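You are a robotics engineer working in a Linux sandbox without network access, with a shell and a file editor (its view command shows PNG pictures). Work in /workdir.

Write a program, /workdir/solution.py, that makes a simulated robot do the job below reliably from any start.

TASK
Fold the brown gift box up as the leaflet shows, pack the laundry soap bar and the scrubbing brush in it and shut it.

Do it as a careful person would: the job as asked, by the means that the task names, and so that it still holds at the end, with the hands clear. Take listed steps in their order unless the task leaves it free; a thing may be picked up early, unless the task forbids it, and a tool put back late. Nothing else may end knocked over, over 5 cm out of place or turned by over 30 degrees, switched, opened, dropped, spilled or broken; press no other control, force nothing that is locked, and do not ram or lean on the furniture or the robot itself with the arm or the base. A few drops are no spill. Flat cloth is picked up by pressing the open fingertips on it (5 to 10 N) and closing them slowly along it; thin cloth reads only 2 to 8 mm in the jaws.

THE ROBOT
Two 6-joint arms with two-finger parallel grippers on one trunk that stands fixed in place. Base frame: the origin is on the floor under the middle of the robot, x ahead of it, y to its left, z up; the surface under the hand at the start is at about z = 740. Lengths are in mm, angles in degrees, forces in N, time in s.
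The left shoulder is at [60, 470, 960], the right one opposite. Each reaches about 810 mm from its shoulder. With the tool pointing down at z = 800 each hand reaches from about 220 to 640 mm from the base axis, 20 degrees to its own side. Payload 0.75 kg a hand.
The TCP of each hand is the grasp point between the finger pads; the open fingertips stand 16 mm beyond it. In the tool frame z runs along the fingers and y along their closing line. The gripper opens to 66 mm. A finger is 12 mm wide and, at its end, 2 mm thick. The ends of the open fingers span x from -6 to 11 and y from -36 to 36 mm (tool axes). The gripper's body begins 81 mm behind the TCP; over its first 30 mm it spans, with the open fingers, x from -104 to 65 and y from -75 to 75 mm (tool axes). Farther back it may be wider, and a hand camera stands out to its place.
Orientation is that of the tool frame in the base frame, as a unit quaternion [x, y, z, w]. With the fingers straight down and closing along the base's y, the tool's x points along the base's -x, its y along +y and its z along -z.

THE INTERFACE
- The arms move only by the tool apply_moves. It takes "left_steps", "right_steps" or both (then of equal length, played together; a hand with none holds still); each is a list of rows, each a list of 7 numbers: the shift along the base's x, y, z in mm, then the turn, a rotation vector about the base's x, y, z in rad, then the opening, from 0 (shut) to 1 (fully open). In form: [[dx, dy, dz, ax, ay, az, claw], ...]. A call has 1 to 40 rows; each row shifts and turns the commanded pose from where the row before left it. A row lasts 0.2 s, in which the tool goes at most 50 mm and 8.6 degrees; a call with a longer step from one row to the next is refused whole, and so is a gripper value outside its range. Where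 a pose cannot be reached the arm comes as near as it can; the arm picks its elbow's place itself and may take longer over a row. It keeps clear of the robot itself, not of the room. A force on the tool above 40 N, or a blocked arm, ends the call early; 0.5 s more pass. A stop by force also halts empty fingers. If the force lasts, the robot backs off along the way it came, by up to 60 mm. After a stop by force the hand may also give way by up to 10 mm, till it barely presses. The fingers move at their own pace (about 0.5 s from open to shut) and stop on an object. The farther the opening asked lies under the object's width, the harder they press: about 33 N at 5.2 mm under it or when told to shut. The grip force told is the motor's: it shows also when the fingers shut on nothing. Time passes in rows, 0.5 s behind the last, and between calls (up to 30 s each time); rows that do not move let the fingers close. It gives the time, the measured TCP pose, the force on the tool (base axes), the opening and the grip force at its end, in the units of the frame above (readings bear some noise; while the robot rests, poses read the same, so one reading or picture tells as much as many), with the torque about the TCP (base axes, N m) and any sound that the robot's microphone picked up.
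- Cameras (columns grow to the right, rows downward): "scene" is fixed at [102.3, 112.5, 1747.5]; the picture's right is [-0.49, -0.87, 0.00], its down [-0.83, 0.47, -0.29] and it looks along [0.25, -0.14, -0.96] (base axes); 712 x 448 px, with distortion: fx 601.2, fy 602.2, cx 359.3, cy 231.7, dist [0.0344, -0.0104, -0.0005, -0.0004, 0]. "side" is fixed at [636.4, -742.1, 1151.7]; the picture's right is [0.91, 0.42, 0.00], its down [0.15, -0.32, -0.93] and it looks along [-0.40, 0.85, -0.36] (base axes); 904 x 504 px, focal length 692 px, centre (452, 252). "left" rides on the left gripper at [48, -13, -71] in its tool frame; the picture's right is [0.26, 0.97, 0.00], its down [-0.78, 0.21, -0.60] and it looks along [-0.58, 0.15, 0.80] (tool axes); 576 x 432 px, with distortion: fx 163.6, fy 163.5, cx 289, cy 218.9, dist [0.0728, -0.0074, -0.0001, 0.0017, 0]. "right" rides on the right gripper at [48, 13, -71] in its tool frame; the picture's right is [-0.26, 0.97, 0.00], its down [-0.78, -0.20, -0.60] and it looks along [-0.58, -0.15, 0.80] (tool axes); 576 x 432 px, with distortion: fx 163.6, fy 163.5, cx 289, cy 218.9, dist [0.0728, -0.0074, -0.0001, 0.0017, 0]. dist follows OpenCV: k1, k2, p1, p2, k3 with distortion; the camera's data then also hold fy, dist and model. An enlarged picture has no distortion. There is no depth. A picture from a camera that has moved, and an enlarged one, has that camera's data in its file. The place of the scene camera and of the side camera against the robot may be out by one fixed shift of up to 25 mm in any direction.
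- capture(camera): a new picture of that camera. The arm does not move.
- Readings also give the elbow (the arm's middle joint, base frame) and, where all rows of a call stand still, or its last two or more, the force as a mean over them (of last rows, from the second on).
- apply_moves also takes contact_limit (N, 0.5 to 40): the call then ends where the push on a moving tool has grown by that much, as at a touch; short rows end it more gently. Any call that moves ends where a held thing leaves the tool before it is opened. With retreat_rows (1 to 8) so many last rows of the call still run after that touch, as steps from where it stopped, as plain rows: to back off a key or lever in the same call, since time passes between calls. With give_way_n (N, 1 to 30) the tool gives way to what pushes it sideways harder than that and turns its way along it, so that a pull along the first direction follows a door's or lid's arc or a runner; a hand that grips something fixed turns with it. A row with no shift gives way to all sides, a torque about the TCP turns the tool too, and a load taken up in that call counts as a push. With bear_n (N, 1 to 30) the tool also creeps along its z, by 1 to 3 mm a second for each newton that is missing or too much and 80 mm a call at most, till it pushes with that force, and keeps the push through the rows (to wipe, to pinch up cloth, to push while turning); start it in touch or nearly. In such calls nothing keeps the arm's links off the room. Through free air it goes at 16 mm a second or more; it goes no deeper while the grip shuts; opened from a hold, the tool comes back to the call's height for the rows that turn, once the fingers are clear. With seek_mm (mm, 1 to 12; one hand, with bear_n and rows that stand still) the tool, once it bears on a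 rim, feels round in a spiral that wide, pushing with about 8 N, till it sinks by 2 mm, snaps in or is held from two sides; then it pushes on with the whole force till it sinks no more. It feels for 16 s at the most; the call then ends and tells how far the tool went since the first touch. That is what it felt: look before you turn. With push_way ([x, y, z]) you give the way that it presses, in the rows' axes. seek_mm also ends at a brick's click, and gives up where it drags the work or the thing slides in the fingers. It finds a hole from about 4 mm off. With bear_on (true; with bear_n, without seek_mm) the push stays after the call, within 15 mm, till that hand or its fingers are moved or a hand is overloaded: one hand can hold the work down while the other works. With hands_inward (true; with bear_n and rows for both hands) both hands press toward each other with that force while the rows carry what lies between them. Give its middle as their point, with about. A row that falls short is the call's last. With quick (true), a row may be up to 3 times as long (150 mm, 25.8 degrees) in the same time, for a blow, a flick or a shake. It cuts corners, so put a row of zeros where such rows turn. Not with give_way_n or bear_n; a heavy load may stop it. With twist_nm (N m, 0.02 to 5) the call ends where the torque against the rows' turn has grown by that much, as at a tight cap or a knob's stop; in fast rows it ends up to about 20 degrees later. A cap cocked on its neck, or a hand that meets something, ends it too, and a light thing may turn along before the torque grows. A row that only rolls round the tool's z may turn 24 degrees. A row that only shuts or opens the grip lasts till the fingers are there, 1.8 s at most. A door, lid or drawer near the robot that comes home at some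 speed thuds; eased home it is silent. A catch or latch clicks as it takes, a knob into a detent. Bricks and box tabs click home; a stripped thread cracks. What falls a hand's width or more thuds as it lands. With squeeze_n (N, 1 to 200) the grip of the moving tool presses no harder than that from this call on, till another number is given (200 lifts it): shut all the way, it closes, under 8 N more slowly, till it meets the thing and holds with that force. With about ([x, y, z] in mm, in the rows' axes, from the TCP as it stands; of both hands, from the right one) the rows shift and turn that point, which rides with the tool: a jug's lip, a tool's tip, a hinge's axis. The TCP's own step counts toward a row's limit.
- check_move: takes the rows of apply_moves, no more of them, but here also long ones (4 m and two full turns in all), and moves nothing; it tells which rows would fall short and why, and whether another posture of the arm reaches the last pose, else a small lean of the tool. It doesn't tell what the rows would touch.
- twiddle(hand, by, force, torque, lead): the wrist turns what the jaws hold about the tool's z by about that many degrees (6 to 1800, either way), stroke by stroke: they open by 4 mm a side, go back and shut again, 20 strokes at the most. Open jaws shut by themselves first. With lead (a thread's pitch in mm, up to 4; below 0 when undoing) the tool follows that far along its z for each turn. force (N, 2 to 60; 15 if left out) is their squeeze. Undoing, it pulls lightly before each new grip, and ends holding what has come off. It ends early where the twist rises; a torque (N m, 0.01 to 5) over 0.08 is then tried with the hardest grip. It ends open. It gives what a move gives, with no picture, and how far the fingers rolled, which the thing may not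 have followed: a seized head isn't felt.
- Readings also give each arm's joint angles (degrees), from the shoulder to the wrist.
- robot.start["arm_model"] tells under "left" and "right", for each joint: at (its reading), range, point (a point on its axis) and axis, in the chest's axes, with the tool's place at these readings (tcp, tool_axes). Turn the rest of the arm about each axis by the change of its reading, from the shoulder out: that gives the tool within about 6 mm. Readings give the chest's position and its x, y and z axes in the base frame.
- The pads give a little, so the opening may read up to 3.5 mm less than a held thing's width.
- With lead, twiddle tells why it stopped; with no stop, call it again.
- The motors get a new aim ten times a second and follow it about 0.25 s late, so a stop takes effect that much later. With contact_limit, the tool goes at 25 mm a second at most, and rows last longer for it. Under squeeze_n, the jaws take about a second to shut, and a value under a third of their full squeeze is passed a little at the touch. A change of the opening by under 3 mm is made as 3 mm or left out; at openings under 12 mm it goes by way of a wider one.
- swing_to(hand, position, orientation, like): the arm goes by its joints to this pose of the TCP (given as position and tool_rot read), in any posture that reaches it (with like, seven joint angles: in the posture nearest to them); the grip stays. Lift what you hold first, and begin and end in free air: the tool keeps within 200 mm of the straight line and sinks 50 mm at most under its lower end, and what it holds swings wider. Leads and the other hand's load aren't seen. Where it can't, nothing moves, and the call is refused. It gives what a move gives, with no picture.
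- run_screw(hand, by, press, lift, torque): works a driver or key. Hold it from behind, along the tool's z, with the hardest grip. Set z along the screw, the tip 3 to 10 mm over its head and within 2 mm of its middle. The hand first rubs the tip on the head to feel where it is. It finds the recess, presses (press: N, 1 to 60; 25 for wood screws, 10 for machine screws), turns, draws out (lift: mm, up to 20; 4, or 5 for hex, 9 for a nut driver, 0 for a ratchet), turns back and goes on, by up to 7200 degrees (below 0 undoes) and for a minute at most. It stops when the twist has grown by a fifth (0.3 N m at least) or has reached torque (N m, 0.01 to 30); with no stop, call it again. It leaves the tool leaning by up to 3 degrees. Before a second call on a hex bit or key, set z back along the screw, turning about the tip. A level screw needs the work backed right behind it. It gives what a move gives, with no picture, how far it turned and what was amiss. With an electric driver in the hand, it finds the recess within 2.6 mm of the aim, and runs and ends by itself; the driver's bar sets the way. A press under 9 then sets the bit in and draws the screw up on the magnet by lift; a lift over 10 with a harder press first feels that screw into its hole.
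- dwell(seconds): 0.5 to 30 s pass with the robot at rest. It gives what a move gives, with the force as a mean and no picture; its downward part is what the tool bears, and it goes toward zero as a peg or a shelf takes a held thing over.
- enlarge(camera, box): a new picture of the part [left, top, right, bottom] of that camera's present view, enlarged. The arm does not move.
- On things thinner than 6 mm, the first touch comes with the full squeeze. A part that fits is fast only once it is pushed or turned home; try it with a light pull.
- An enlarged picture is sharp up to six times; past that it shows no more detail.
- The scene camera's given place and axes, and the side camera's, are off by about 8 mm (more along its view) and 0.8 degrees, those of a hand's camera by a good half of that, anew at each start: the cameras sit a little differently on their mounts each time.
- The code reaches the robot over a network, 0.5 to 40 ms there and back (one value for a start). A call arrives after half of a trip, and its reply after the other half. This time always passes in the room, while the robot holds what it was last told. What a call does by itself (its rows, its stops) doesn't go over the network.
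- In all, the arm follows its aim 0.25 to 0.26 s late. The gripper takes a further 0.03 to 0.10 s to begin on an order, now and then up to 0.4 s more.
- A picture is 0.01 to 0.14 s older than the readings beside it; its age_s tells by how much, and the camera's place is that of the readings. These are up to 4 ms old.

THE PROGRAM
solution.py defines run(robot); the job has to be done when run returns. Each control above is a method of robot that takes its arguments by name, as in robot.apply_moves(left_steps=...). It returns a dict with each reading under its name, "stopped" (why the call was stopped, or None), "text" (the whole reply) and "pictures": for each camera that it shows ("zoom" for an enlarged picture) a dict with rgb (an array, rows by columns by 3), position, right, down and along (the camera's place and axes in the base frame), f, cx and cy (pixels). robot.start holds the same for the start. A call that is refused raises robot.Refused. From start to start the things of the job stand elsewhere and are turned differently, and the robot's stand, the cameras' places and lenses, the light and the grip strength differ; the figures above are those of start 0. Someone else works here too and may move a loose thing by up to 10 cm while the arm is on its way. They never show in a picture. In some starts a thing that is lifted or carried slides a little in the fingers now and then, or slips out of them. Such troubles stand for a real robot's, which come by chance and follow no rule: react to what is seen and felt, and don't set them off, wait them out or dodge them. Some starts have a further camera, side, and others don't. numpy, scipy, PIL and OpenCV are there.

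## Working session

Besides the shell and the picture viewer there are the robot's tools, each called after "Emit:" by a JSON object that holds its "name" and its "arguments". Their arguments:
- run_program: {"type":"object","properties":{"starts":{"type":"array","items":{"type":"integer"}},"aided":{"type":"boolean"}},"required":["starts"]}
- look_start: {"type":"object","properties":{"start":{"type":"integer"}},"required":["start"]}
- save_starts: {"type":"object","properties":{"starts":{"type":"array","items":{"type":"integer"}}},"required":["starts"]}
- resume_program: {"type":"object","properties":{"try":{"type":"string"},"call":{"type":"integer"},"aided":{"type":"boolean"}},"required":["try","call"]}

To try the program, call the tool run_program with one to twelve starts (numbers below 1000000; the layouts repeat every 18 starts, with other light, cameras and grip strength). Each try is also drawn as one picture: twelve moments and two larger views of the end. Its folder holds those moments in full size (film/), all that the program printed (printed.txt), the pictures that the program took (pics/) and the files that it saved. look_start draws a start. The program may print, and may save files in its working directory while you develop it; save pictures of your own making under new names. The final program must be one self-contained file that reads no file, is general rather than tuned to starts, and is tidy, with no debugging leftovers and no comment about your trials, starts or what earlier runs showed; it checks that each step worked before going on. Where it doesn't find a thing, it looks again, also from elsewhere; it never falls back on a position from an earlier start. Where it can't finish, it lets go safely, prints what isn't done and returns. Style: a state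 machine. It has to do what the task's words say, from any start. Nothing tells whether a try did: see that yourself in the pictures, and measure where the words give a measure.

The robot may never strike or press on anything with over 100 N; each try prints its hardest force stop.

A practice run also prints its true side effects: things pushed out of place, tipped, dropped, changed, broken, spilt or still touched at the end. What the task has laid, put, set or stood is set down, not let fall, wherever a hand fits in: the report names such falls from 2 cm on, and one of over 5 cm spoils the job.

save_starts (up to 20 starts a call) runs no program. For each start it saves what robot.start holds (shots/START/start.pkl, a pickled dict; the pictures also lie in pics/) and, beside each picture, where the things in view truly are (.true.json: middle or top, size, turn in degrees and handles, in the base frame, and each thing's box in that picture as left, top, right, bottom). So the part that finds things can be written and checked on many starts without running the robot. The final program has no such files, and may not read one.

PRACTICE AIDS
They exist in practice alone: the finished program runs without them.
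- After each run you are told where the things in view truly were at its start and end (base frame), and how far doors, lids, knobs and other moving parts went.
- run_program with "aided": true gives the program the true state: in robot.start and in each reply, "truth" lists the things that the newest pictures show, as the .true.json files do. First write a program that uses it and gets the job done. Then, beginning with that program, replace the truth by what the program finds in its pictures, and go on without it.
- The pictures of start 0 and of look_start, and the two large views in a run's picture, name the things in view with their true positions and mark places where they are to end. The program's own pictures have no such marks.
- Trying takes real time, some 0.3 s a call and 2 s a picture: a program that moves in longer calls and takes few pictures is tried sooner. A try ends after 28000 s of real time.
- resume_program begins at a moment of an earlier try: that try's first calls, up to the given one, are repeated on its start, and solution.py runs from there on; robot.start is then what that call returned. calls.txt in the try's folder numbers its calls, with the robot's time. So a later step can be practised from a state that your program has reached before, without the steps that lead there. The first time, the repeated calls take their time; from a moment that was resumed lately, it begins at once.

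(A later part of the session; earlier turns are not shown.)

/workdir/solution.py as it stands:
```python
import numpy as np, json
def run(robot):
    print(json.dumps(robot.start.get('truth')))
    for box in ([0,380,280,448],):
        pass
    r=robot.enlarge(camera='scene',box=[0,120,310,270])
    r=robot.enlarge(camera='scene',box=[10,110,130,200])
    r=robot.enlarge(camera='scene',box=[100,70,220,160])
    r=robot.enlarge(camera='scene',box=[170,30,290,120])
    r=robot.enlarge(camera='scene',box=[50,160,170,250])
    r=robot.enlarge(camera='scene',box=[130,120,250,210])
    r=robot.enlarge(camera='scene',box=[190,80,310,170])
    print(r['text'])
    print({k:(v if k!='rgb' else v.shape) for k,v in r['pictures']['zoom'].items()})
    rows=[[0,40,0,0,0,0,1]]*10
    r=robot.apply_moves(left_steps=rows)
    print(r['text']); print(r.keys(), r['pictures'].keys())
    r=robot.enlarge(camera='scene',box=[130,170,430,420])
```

View /workdir/pics/a.png

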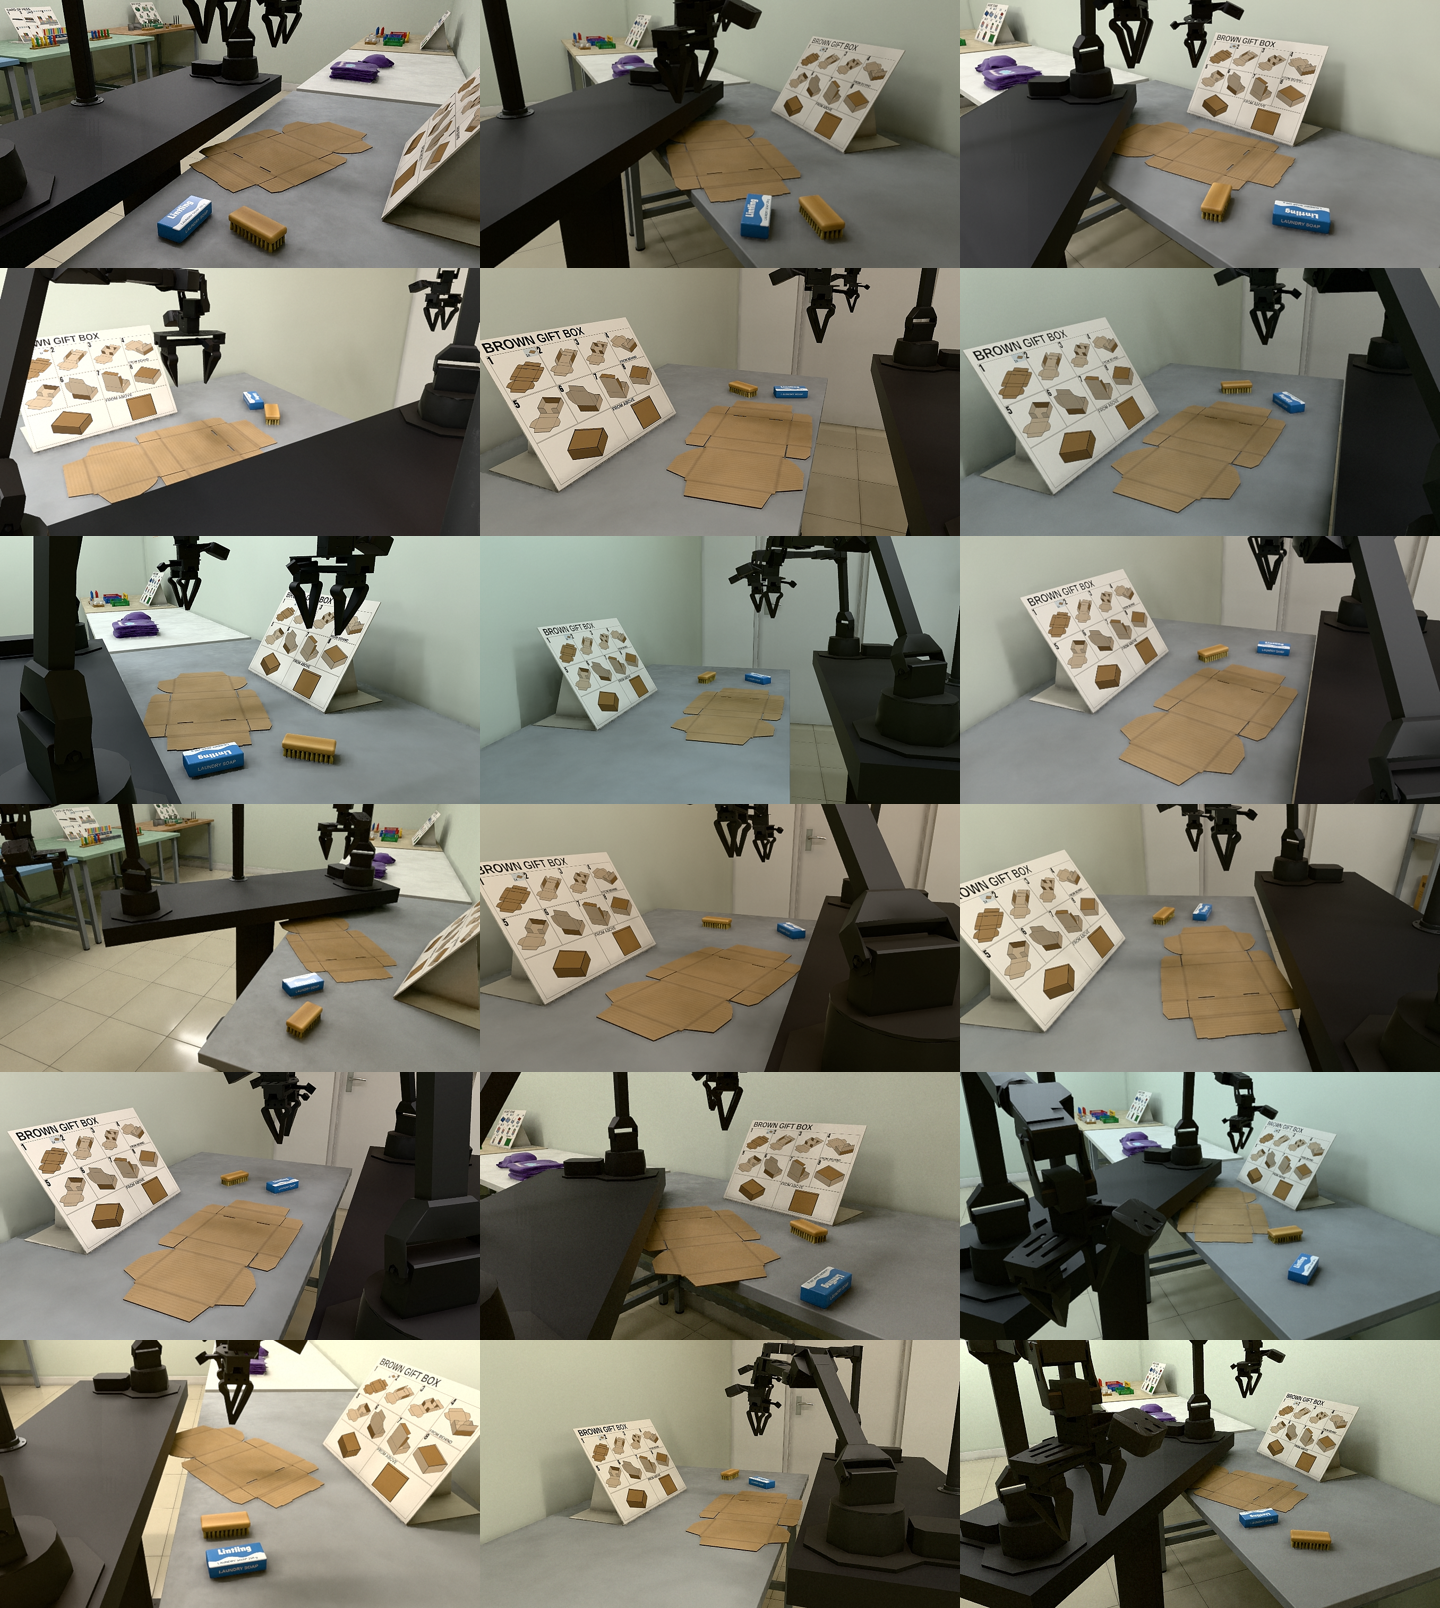

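```bash
cd /workdir; mkdir -p dev; cat > dev/util.py <<'EOF'
import json, pickle, glob, numpy as np, cv2
from PIL import Image
def loadpic(path):
    p=json.load(open(path.replace('.png','.json')))
    p={k:(np.array(v) if isinstance(v,list) else v) for k,v in p.items()}
    p['rgb']=np.array(Image.open(path).convert('RGB'))
    return p
def proj(p,X):
    X=np.asarray(X,float)-p['position']
    z=X@p['along']; x=X@p['right']/z; y=X@p['down']/z
    if 'dist' in p and p['dist'] is not None:
        k1,k2,p1,p2,k3=p['dist']; r2=x*x+y*y; s=1+r2*(k1+r2*(k2+r2*k3))
        x,y=x*s+2*p1*x*y+p2*(r2+2*x*x), y*s+p1*(r2+2*y*y)+2*p2*x*y
    return np.stack([p['cx']+p['f']*x,p['cy']+p.get('fy',p['f'])*y],-1),z
def rectify(p,O,U,V,nu,nv):
    u,v=np.meshgrid(np.arange(nu),np.arange(nv))
    X=np.asarray(O)+u[...,None]*np.asarray(U)+v[...,None]*np.asarray(V)
    uv,z=proj(p,X); uv[z<=0]=-9
    return cv2.remap(p['rgb'],uv[...,0].astype(np.float32),uv[...,1].astype(np.float32),cv2.INTER_LINEAR)
def start(i): return pickle.load(open(f'/workdir/shots/{i}/start.pkl','rb'))
def truth(i):
    th={}
    for f in glob.glob(f'/workdir/shots/{i}/pics/*.true.json'):
        for t in json.load(open(f))['things']: th[t['name']]=t
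    return th
EOF
python3 -c "
import sys; sys.path.insert(0,'dev')
from util import *
M=np.zeros((3*330+10,6*260,3),np.uint8)
for i in range(18):
    s=start(i); 
    p=s['pictures']['scene'] if i!=17 else s['pictures']['side']
    a=rectify(p,[1100,650,740],[0,-5,0],[-5,0,0],260,220).copy()
    for x in range(0,1100,200): cv2.line(a,(0,(1100-x)//5),(260,(1100-x)//5),(0,255,0),1)
    cv2.line(a,(130,0),(130,220),(0,255,0),1)
    cv2.putText(a,str(i),(5,15),0,.6,(255,0,0),2)
    if i==0: T=np.zeros((220*3*3//2,260*6,3),np.uint8); L=[]
    L.append(cv2.resize(a,None,fx=1.45,fy=1.45))
L+= [L[0]*0]*2
M=np.vstack([np.hstack(L[k*4:k*4+4]) for k in range(5)])
Image.fromarray(M).save('pics/a.png')
"
```

```text
(no output)
```

View /workdir/pics/a.png

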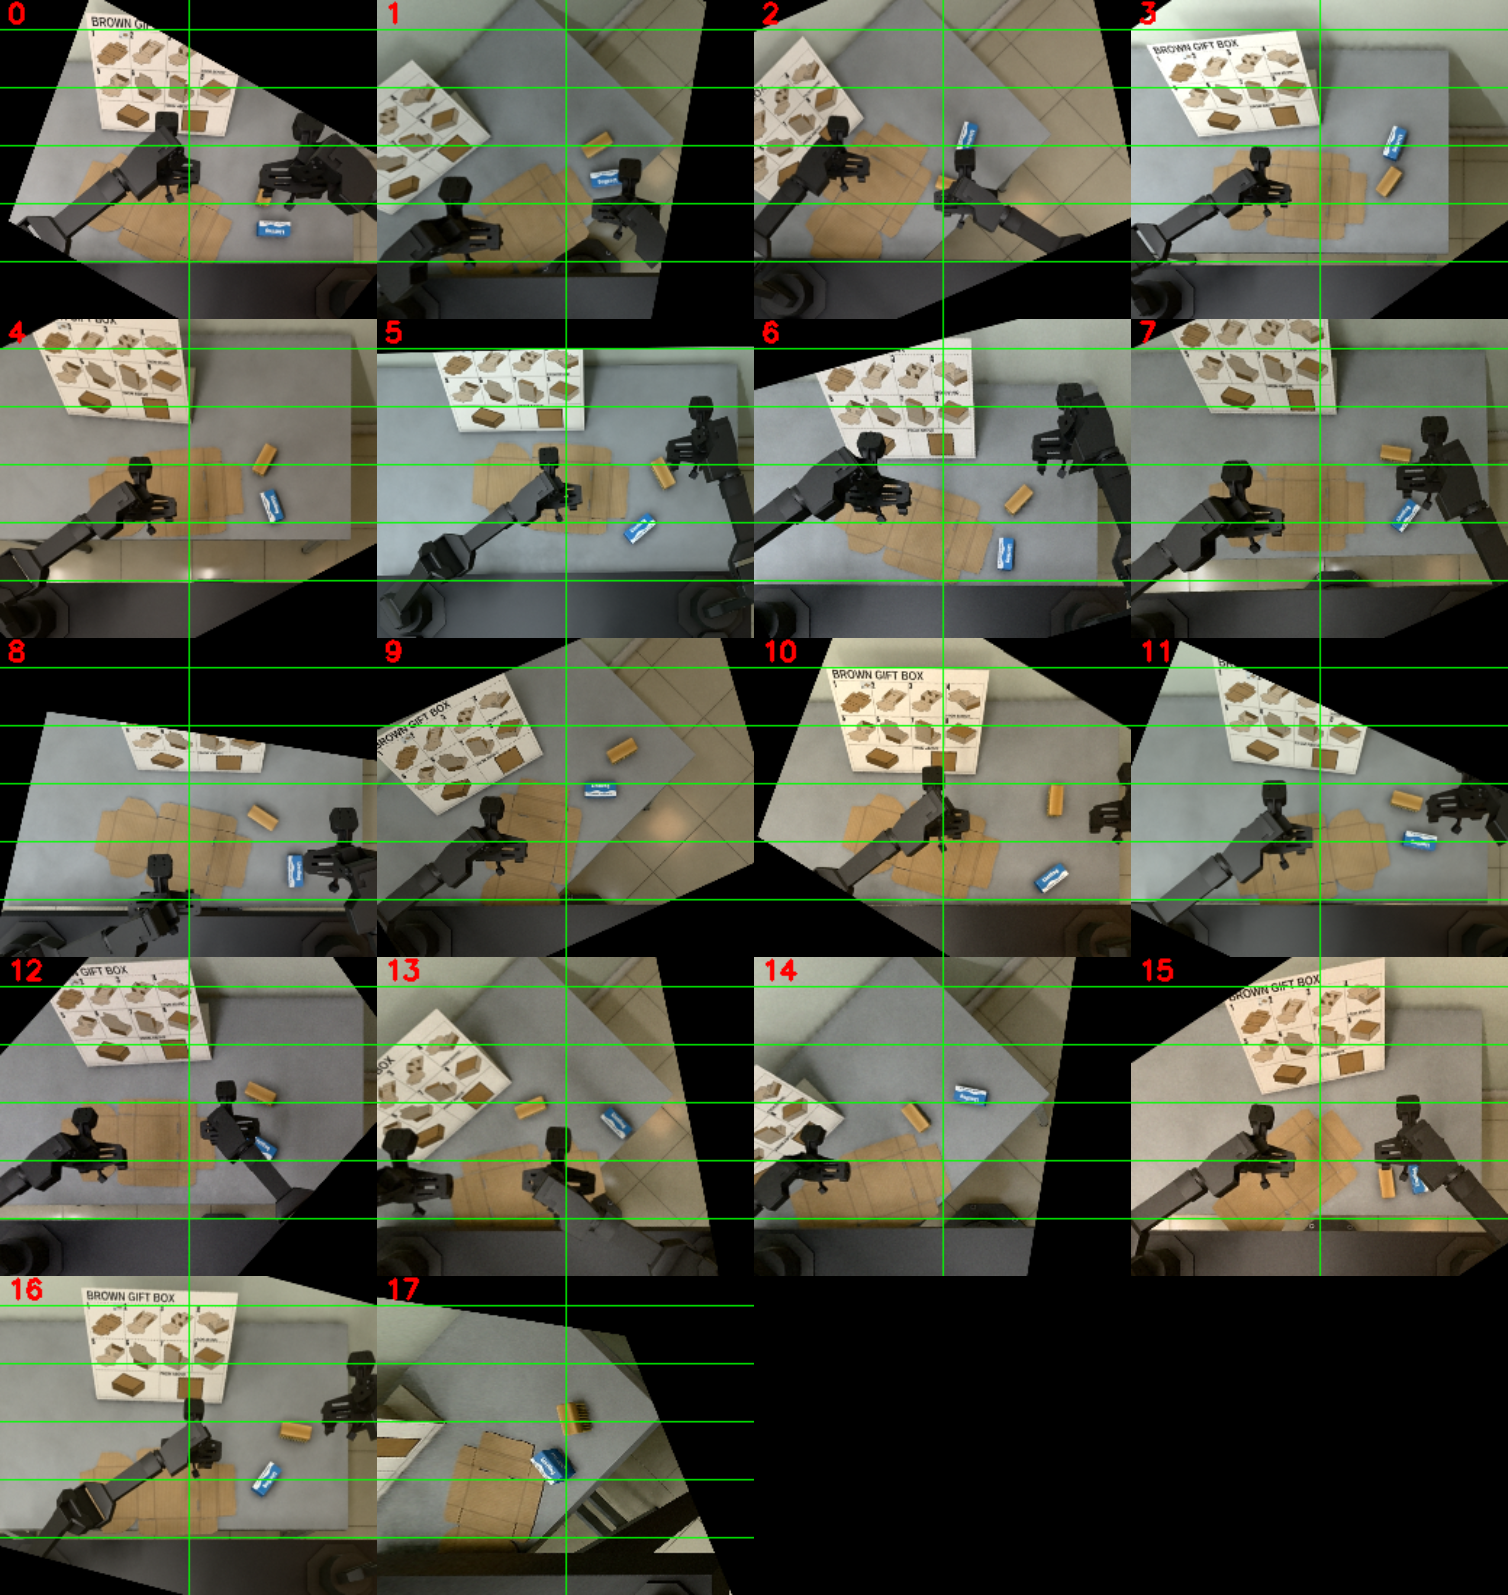

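```bash
cd /workdir
cat > dev/exp_lib.py <<'EOF'
import numpy as np, json
from scipy.spatial.transform import Rotation as Rot
np.set_printoptions(precision=1,suppress=True,linewidth=200)
def unit(v):
    v=np.asarray(v,float); return v/np.linalg.norm(v)
def frame(z,y):
    z=unit(z); y=np.asarray(y,float); y=unit(y-z*(y@z)); return np.stack([np.cross(y,z),y,z],1)
def rv(v): return Rot.from_rotvec(v).as_matrix()
class Rig:
    def __init__(s,robot):
        s.robot=robot; s.r=robot.start
        s.p={h:np.array(s.r[h+'_position']) for h in('left','right')}
        s.R={h:Rot.from_quat(s.r[h+'_tool_rot']).as_matrix() for h in('left','right')}
        s.c={h:s.r[h+'_width']/66 for h in('left','right')}
        s.c={h:min(1,max(0,v)) for h,v in s.c.items()}
        s.T={}
        s.note(s.r)
    def note(s,r):
        if 'left_position' in r: s.r=r
        for t in r.get('truth') or []: s.T[t['name'].replace('brown gift box ','')]=t
        return r
    def pos(s,h): return np.array(s.r[h+'_position'])
    def rot(s,h): return Rot.from_quat(s.r[h+'_tool_rot']).as_matrix()
    def rows(s,h,path,step,ang):
        out=[]; p,R=s.p[h],s.R[h]
        for q,Q,c in path:
            q=p if q is None else np.asarray(q,float); Q=R if Q is None else Q; c=s.c[h] if c is None else c
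            w=Rot.from_matrix(Q@R.T).as_rotvec()
            n=max(1,int(np.ceil(max(np.linalg.norm(q-p)/step,np.degrees(np.linalg.norm(w))/ang))))
            out+=[[*map(float,(q-p)/n),*map(float,w/n),float(c)]]*n
            p,R=q,Q; s.c[h]=c
        s.p[h],s.R[h]=p,R
        return out
    def go(s,left=None,right=None,step=40,ang=8,**kw):
        rows={h:s.rows(h,pa,step,ang) for h,pa in(('left',left),('right',right)) if pa}
        n=max(map(len,rows.values()))
        for h in rows: rows[h]+=[[0]*6+[s.c[h]]]*(n-len(rows[h]))
        for i in range(0,n,40):
            r=s.note(s.robot.apply_moves(**{h+'_steps':v[i:i+40] for h,v in rows.items()},**kw))
            if r['stopped']: print('STOPPED',r['stopped']); break
        return r
    def one(s,h,p=None,R=None,c=None,**kw): return s.go(**{h:[(p,R,c)]},**kw)
    def show(s,h,tag=''):
        e=np.degrees(Rot.from_matrix(s.rot(h)@s.R[h].T).as_rotvec())
        print(tag,h,'t',s.r['t'],'pos',s.pos(h),'err',s.pos(h)-s.p[h],'rerr',e,'F',np.array(s.r[h+'_force']),'w',s.r[h+'_width'],'q',np.array(s.r[h+'_joint angles']))
    def angles(s):
        b=s.T.get('brown gift box',{})
        print('   box',b.get('centre'),b.get('yaw'),b.get('tilt'),{k:t['now'] for k,t in s.T.items() if abs(t.get('now',0))>0.4})
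    def cap(s,c): return s.note(s.robot.capture(camera=c))['pictures'][c]
    def zoom(s,c,X,half):
        p=s.robot.start['pictures'][c] if c in s.robot.start['pictures'] and c in('scene','side') else s.cap(c)
        d=np.asarray(X,float)-p['position']; z=d@p['along']
        u=p['cx']+p['f']*(d@p['right'])/z; v=p['cy']+p['f']*(d@p['down'])/z
        H,W=p['rgb'].shape[:2]; a=half*p['f']/z; b=a*H/W
        u=np.clip(u,a,W-a); v=np.clip(v,b,H-b)
        return s.note(s.robot.enlarge(camera=c,box=[int(max(0,u-a)),int(max(0,v-b)),int(min(W,u+a)),int(min(H,v+b))]))['pictures']['zoom']
    def box(s):
        b=s.T['brown gift box']; a=np.radians(b['yaw'])
        return np.array([*b['centre'][:2],740.]),rv([0,0,a])
DOWN=frame([0,0,-1],[0,1,0])
EOF
cat > dev/e1.py <<'EOF'
def run(robot):
    g=Rig(robot)
    g.go(left=[([350,470,1030],DOWN,1)],right=[([350,-470,1030],DOWN,1)])
    g.show('left');g.show('right')
    for i in range(3):
        g.one('left'); g.show('left','zero')
    O,B=g.box()
    for y in(-110,60,230):
        g.zoom('scene',O+B@[0,y,0],190)
    # gripper seen from the side camera
    P=np.array([330,380,900.])
    g.one('left',P,DOWN); g.show('left')
    sd=robot.start['pictures']['side']
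    v=P-sd['position']; v[2]=0; v=unit(v)
    g.one('left',P,frame([0,0,-1],v*-1)); g.show('left'); g.zoom('side',P+[0,0,60],200); g.zoom('side',P+[0,0,10],60)
    g.one('left',P,frame([0,0,-1],np.cross([0,0,1],v))); g.show('left'); g.zoom('side',P+[0,0,60],200); g.zoom('side',P+[0,0,10],70)
    g.cap('left')
    g.one('left',c=0); g.show('left');g.one('left',c=0); g.show('left'); g.zoom('side',P+[0,0,10],70); g.cap('left')
    print(g.r['text'])
EOF
cat dev/exp_lib.py dev/e1.py > solution.py
```

```text
(no output)
```

Emit:
{"name": "run_program", "arguments": {"starts": [10], "aided": true}}

```text
start 10: the program ran to its end; ended at 13 s after 19 calls; force stops 0; side effects: none; picture: runs/003_start10/film.png
truly, at the start (base frame, mm): brown gift box middle [368.0, 22.0, 741.0], turned -15.0 degrees; laundry soap bar middle [268.0, -358.0, 754.0], turned -53.0 degrees; brown gift box inside top [368.0, 24.0, 743.0], turned -15.0 degrees; scrubbing brush middle [529.0, -373.0, 755.0], turned 176.0 degrees; brown gift box left side middle [252.0, 53.0, 741.0], turned to 0.0 degrees (shut 90.0, open 0.0); brown gift box back wall middle [395.0, 124.0, 741.0], turned to -0.0 degrees (shut 90.0, open 0.0); brown gift box front wall middle [341.0, -80.0, 741.0], turned to -0.0 degrees (shut 90.0, open 0.0); brown gift box right side middle [484.0, -9.0, 741.0], turned to -0.0 degrees (shut 90.0, open 0.0); brown gift box left back ear middle [279.0, 152.0, 741.0], turned to 0.0 degrees (shut 90.0, open 0.0); brown gift box wall top middle [332.0, -110.0, 741.0], turned to -0.0 degrees (shut 90.0, open 0.0); brown gift box left front ear middle [225.0, -46.0, 741.0], turned to -0.0 degrees (shut 90.0, open 0.0); brown gift box right back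 ear middle [511.0, 90.0, 741.0], turned to 0.0 degrees (shut 90.0, open 0.0); brown gift box inner wall middle [324.0, -141.0, 741.0], turned to -0.0 degrees (shut 90.0, open 0.0); brown gift box right front ear middle [457.0, -108.0, 741.0], turned to -0.0 degrees (shut 90.0, open 0.0); brown gift box lid middle [421.0, 220.0, 741.0], turned to 0.0 degrees (shut 90.0, open 0.0); brown gift box left lid wing middle [317.0, 252.0, 741.0], turned to 0.0 degrees (shut 90.0, open 0.0)
truly, at the end (base frame, mm): brown gift box middle [368.0, 22.0, 741.0], turned -15.0 degrees; laundry soap bar middle [268.0, -358.0, 754.0], turned -53.0 degrees; brown gift box inside top [368.0, 24.0, 743.0], turned -15.0 degrees; scrubbing brush middle [529.0, -373.0, 755.0], turned 176.0 degrees; brown gift box left lid wing middle [317.0, 252.0, 741.0], turned to 0.0 degrees (shut 90.0, open 0.0); brown gift box lid flap middle [446.0, 312.0, 741.0], turned to 0.0 degrees (shut 90.0, open 0.0); brown gift box lid middle [421.0, 220.0, 741.0], turned to 0.0 degrees (shut 90.0, open 0.0); brown gift box left back ear middle [279.0, 152.0, 741.0], turned to 0.0 degrees (shut 90.0, open 0.0); brown gift box back wall middle [395.0, 124.0, 741.0], turned to -0.0 degrees (shut 90.0, open 0.0); brown gift box right lid wing middle [527.0, 195.0, 741.0], turned to 0.0 degrees (shut 90.0, open 0.0); brown gift box left side middle [252.0, 53.0, 741.0], turned to 0.0 degrees (shut 90.0, open 0.0); brown gift box right back ear middle [511.0, 90.0, 741.0], turned to 0.0 degrees (shut 90.0, open 0.0); brown gift box inner wall middle [324.0, -141.0, 741.0], turned to -0.0 degrees (shut 90.0, open 0.0)
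truly, parts that move: brown gift box left side turns from 90 (shut) to 0 (open) degrees: 0 at the start, 0 to 0 on the way, 0 at the end; brown gift box back wall turns from 90 (shut) to 0 (open) degrees: -0 at the start, -0 to -0 on the way, -0 at the end; brown gift box front wall turns from 90 (shut) to 0 (open) degrees: -0 at the start, -0 to -0 on the way, -0 at the end; brown gift box right side turns from 90 (shut) to 0 (open) degrees: -0 at the start, -0 to -0 on the way, -0 at the end; brown gift box left back ear turns from 90 (shut) to 0 (open) degrees: 0 at the start, 0 to 0 on the way, 0 at the end; brown gift box wall top turns from 90 (shut) to 0 (open) degrees: -0 at the start, -0 to -0 on the way, -0 at the end; brown gift box left front ear turns from 90 (shut) to 0 (open) degrees: -0 at the start, -0 to -0 on the way, -0 at the end; brown gift box right back ear turns from 90 (shut) to 0 (open) degrees: 0 at the start, 0 to 0 on the way, 0 at the end
 left t 2.8 pos [ 346.7  471.1 1034.2] err [-3.3  1.1  4.2] rerr [-0.7  0.5  0.1] F [5.8 0.4 2.1] w 65.9 q [ -0.7 -13.    0.  109.2   0.7  84.4  -0.7]
 right t 2.8 pos [ 351.7 -470.5 1022.2] err [ 1.7 -0.5 -7.8] rerr [0.1 1.  0.1] F [ 0.3 -0.1 -3.6] w 65.9 q [ -0.1 -11.5   0.  109.9   0.1  82.6  -0.3]
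zero left t 3.5 pos [ 346.6  471.1 1034.2] err [-3.4  1.1  4.2] rerr [-0.7  0.5  0. ] F [ 3.  -0.5  0.5] w 65.9 q [ -0.7 -13.1   0.  109.2   0.7  84.4  -0.9]
zero left t 4.2 pos [ 346.6  471.1 1034.2] err [-3.4  1.1  4.2] rerr [-0.7  0.5  0. ] F [ 3.8 -0.4  1.8] w 65.9 q [ -0.7 -13.1   0.  109.2   0.7  84.4  -0.9]
zero left t 5.0 pos [ 346.6  471.1 1034.2] err [-3.4  1.1  4.2] rerr [-0.7  0.5  0. ] F [ 3.5 -0.7  0.3] w 65.9 q [ -0.7 -13.1   0.  109.2   0.7  84.4  -0.9]
 left t 6.4 pos [328.  382.7 911.3] err [-2.   2.7 11.3] rerr [-1.  -0.6 -0.3] F [ 0.8 -0.5  1.9] w 65.9 q [ 17.5  -7.2   0.  128.1   0.9  58.2  16.7]
 left t 7.7 pos [327.8 381.9 908.9] err [-2.2  1.9  8.9] rerr [-0.6 -0.9 -0.2] F [ 2.8 -0.8  2.5] w 65.9 q [ 18.   -7.    0.  128.4   0.4  57.7  44.3]
 left t 11.0 pos [323.9 381.7 907.1] err [-6.1  1.7  7.1] rerr [-0.8  1.6 -0.1] F [-3.   1.  -0.5] w 65.9 q [ 17.6  -6.1   0.  127.8   1.4  59.5 -46.5]
 left t 12.2 pos [324.1 382.1 907.1] err [-5.9  2.1  7.1] rerr [-0.7  1.5 -0.3] F [-1.   0.5  0.7] w 0.0 q [ 17.5  -6.1   0.  127.8   1.3  59.5 -46.8]
 left t 13.0 pos [324.1 382.1 907.1] err [-5.9  2.1  7.1] rerr [-0.7  1.5 -0.3] F [-1.2  0.7 -0.2] w 0.0 q [ 17.5  -6.1   0.  127.8   1.3  59.5 -46.8]
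t: 13.0
left_position: [324.1, 382.1, 907.1]
left_tool_rot: [0.527, 0.85, -0.012, -0.008]
left_force: [-1.2, 0.7, -0.2]
left_mean force: [-1.9, 1.26, 0.25]
left_moment: [-0.01, 0.11, 0.05]
left_width: 0.0
left_grasp_force: 20.6
left_joint angles: [17.5, -6.1, 0.0, 127.8, 1.3, 59.5, -46.8]
left_elbow: [86.0, 461.8, 1265.0]
right_position: [351.7, -470.5, 1022.2]
right_tool_rot: [-0.001, 1.0, 0.001, -0.009]
right_force: [0.3, 0.2, -3.8]
right_mean force: [0.28, 0.04, -3.28]
right_moment: [-0.05, -0.16, 0.0]
right_width: 65.9
right_grasp_force: 0.1
right_joint angles: [-0.1, -11.5, 0.0, 109.9, 0.1, 82.6, -0.3]
right_elbow: [58.1, -470.1, 1265.8]
left joints allow a turn about the tool's z of: [120.0, -220.0]
chest position: [0.1, 0.0, 960.0]
chest axes: [[1.0, 0.0, 0.0], [0.0, 1.0, 0.0], [0.0, 0.0, 1.0]]
```

```bash
cd /workdir; cat > dev/mont.py <<'EOF'
import sys,glob
from PIL import Image, ImageDraw
# usage: mont.py run cols width [indices or names...]
run=sorted(glob.glob('/workdir/runs/'+sys.argv[1]+'*'))[-1]; cols=int(sys.argv[2]); w=int(sys.argv[3])
fs=[f for f in sorted(glob.glob(run+'/pics/*.png')) if not f.split('/')[-1].startswith('000')]
if len(sys.argv)>4:
    sel=[]
    for a in sys.argv[4:]:
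        if ':' in a: i,j=a.split(':'); sel+=fs[int(i) if i else None:int(j) if j else None]
        elif a.lstrip('-').isdigit(): sel.append(fs[int(a)])
        else: sel+=sorted(glob.glob(run+'/'+a))
    fs=sel
ims=[Image.open(f).convert('RGB') for f in fs]
ims=[i.resize((w,int(i.size[1]*w/i.size[0])),Image.LANCZOS) for i in ims]
h=max(i.size[1] for i in ims)
M=Image.new('RGB',(w*cols,h*((len(ims)+cols-1)//cols)))
for k,(i,f) in enumerate(zip(ims,fs)):
    ImageDraw.Draw(i).text((3,3),f.split('/')[-1],fill=(255,0,0)); M.paste(i,((k%cols)*w,(k//cols)*h))
M.save('/workdir/pics/a.png'); print(run,len(fs),M.size)
EOF
python3 dev/mont.py 003 2 700 3:
```

```text
/workdir/runs/003_start10 7 (1400, 2100)
```

View /workdir/pics/a.png

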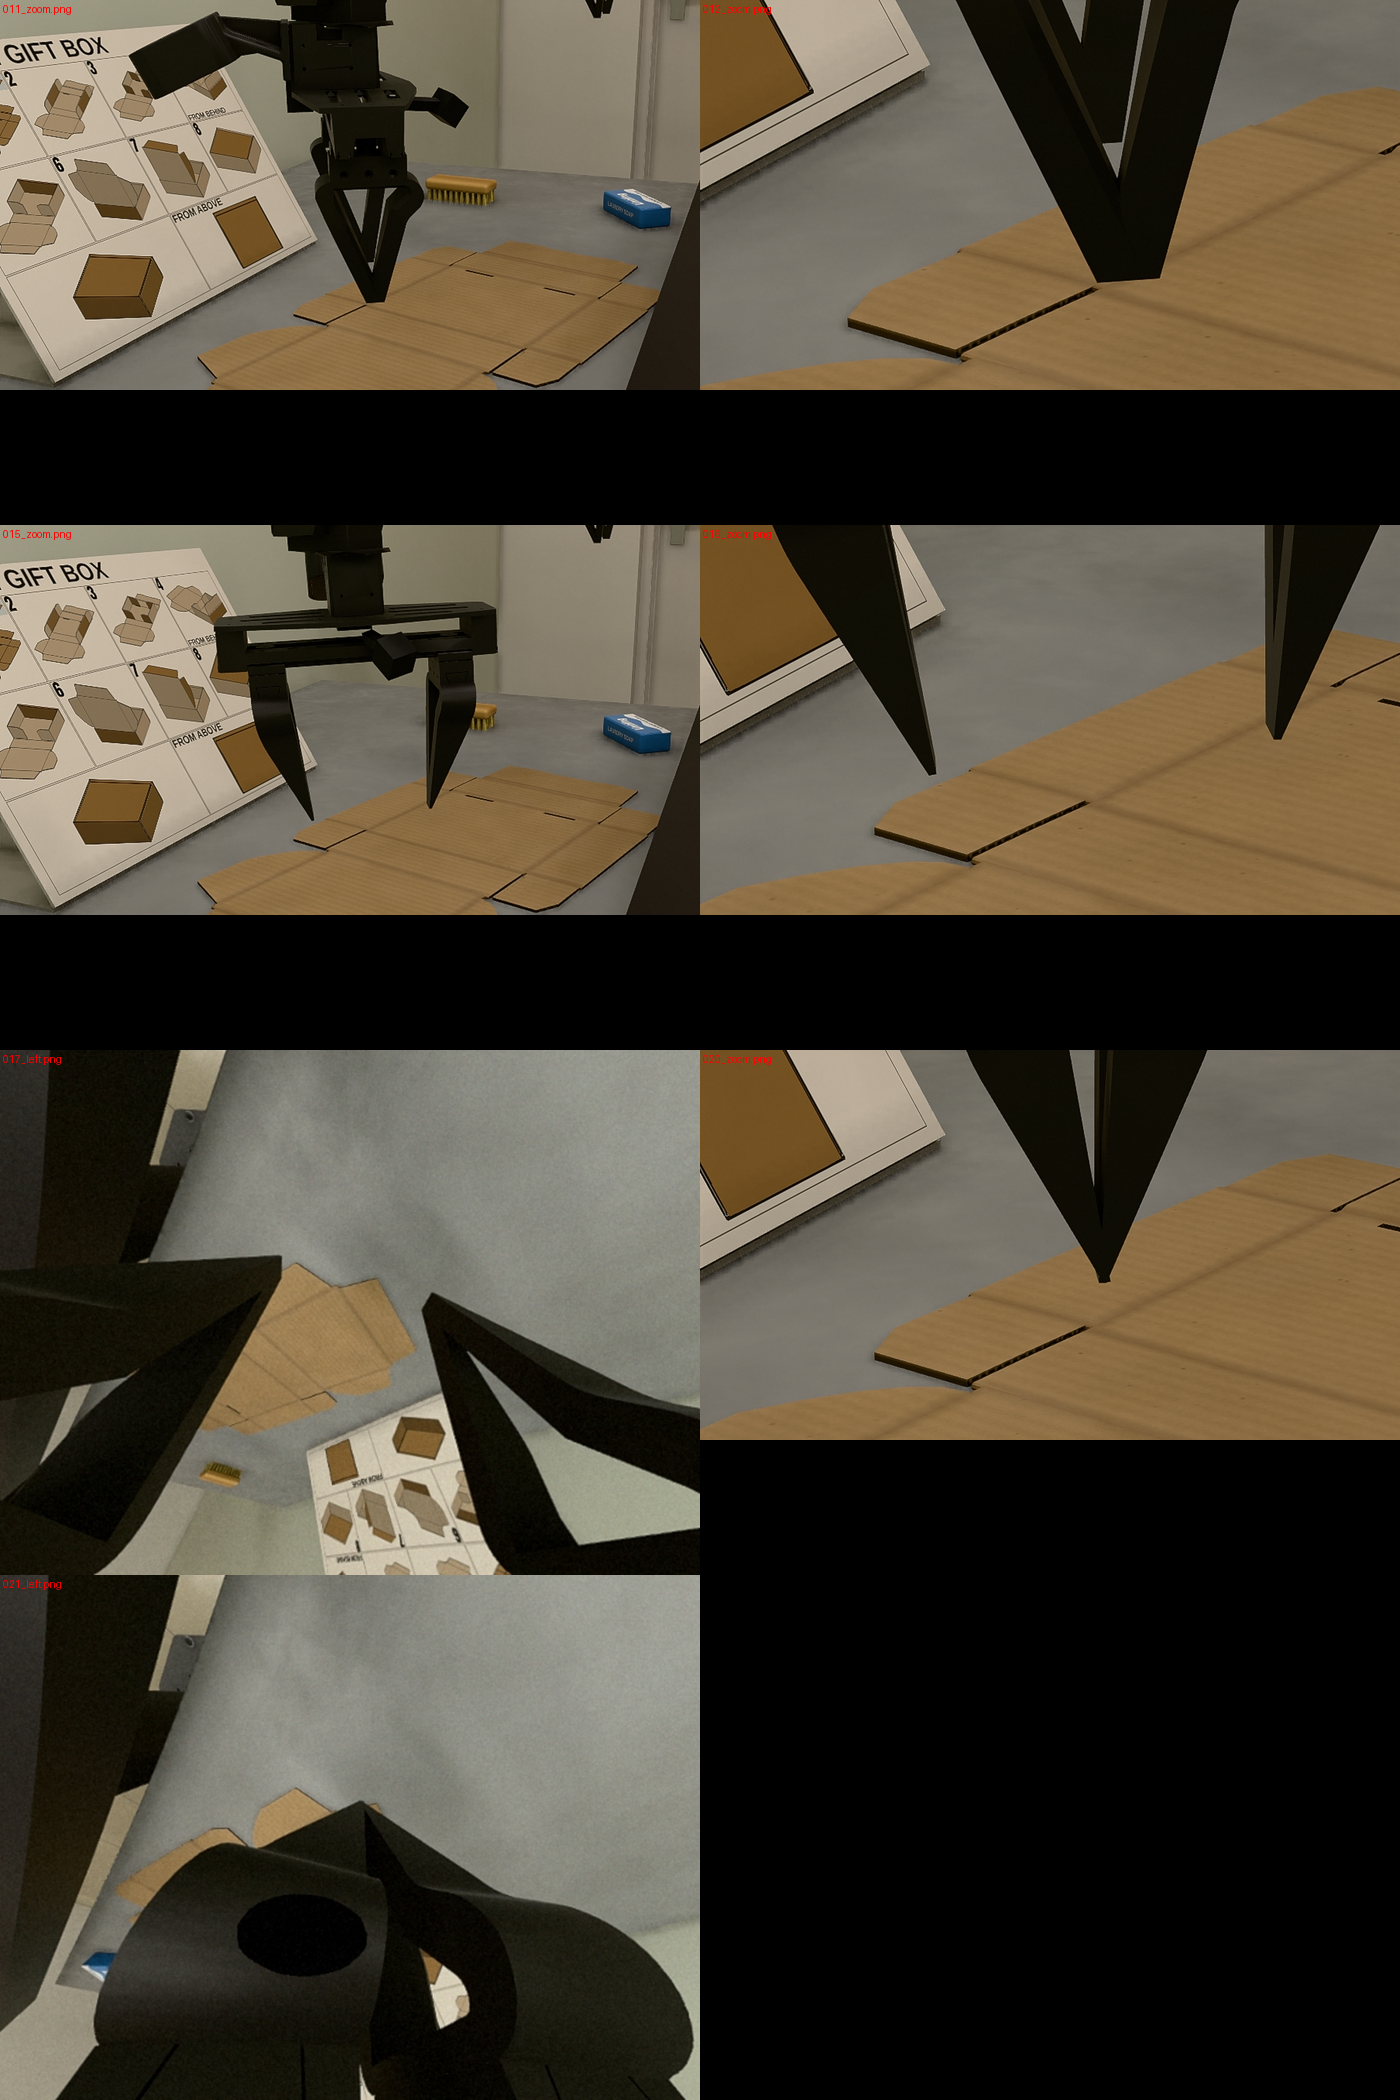

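```bash
cd /workdir; python3 -c "
import sys; sys.path.insert(0,'dev')
from util import *
fs=sorted(glob.glob('runs/003_start10/pics/*zoom.png'))[:3]
a=np.radians(-15); ex=np.array([np.cos(a),np.sin(a),0]); ey=np.array([-np.sin(a),np.cos(a),0])
S=2.5
O=np.array([368,22,743.])-ey*230-ex*180
ims=[rectify(loadpic(f),O,ey/S,ex/S,int(600*S),int(360*S)) for f in fs]
out=ims[1].copy()
for k in (0,2):
    m=(out.sum(2)==0); out[m]=ims[k][m]
Image.fromarray(out).save('pics/a.png')
for k in range(3): Image.fromarray(ims[k]).save(f'pics/r{k}.png')
"
```

```text
(no output)
```

View /workdir/pics/a.png

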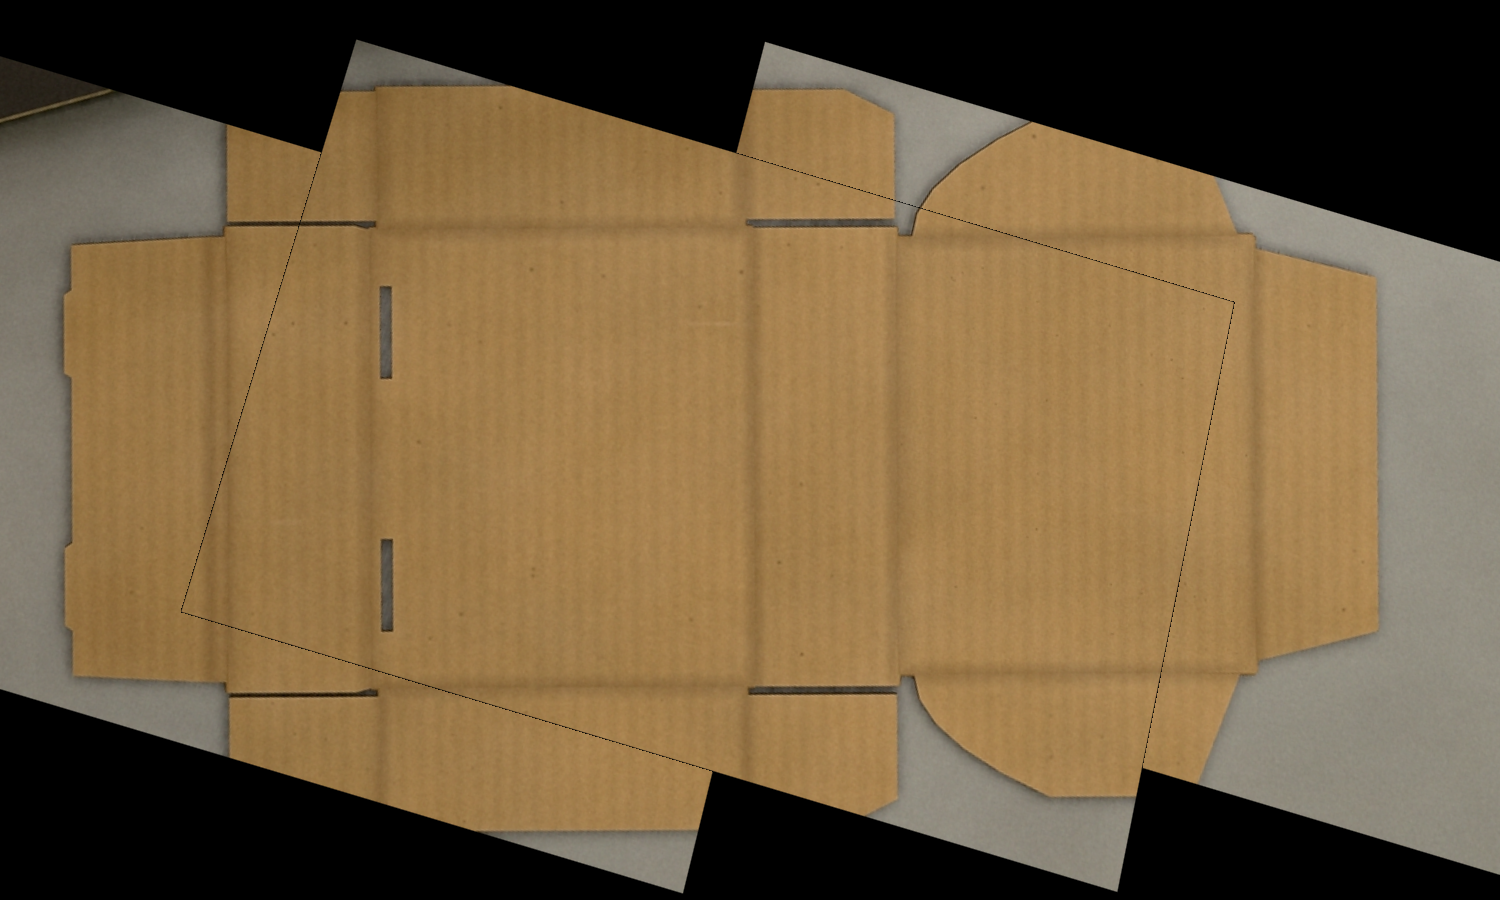

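```bash
cd /workdir
cat > dev/e2.py <<'EOF'
def run(robot):
    g=Rig(robot); h='left'
    O,B=g.box()
    W=lambda *p:O+B@np.array(p,float)
    R=frame([0,0,-1],B@[-1,0,0])
    g.go(left=[(W(-119,0,120),R,1)],right=[([350,-470,1030],DOWN,1)])
    g.show(h); g.cap('scene')
    g.one(h,W(-119,0,45),step=15); g.show(h)
    g.zoom('side',W(-119,0,20),100); g.cap('left')
    for z in range(35,-25,-5):
        g.one(h,W(-119,0,z)); g.show(h,z)
        if g.r['left_force'][2]>18: break
    g.zoom('side',W(-119,0,20),100); g.cap('left'); g.angles()
EOF
cat dev/exp_lib.py dev/e2.py > solution.py
```

```text
(no output)
```

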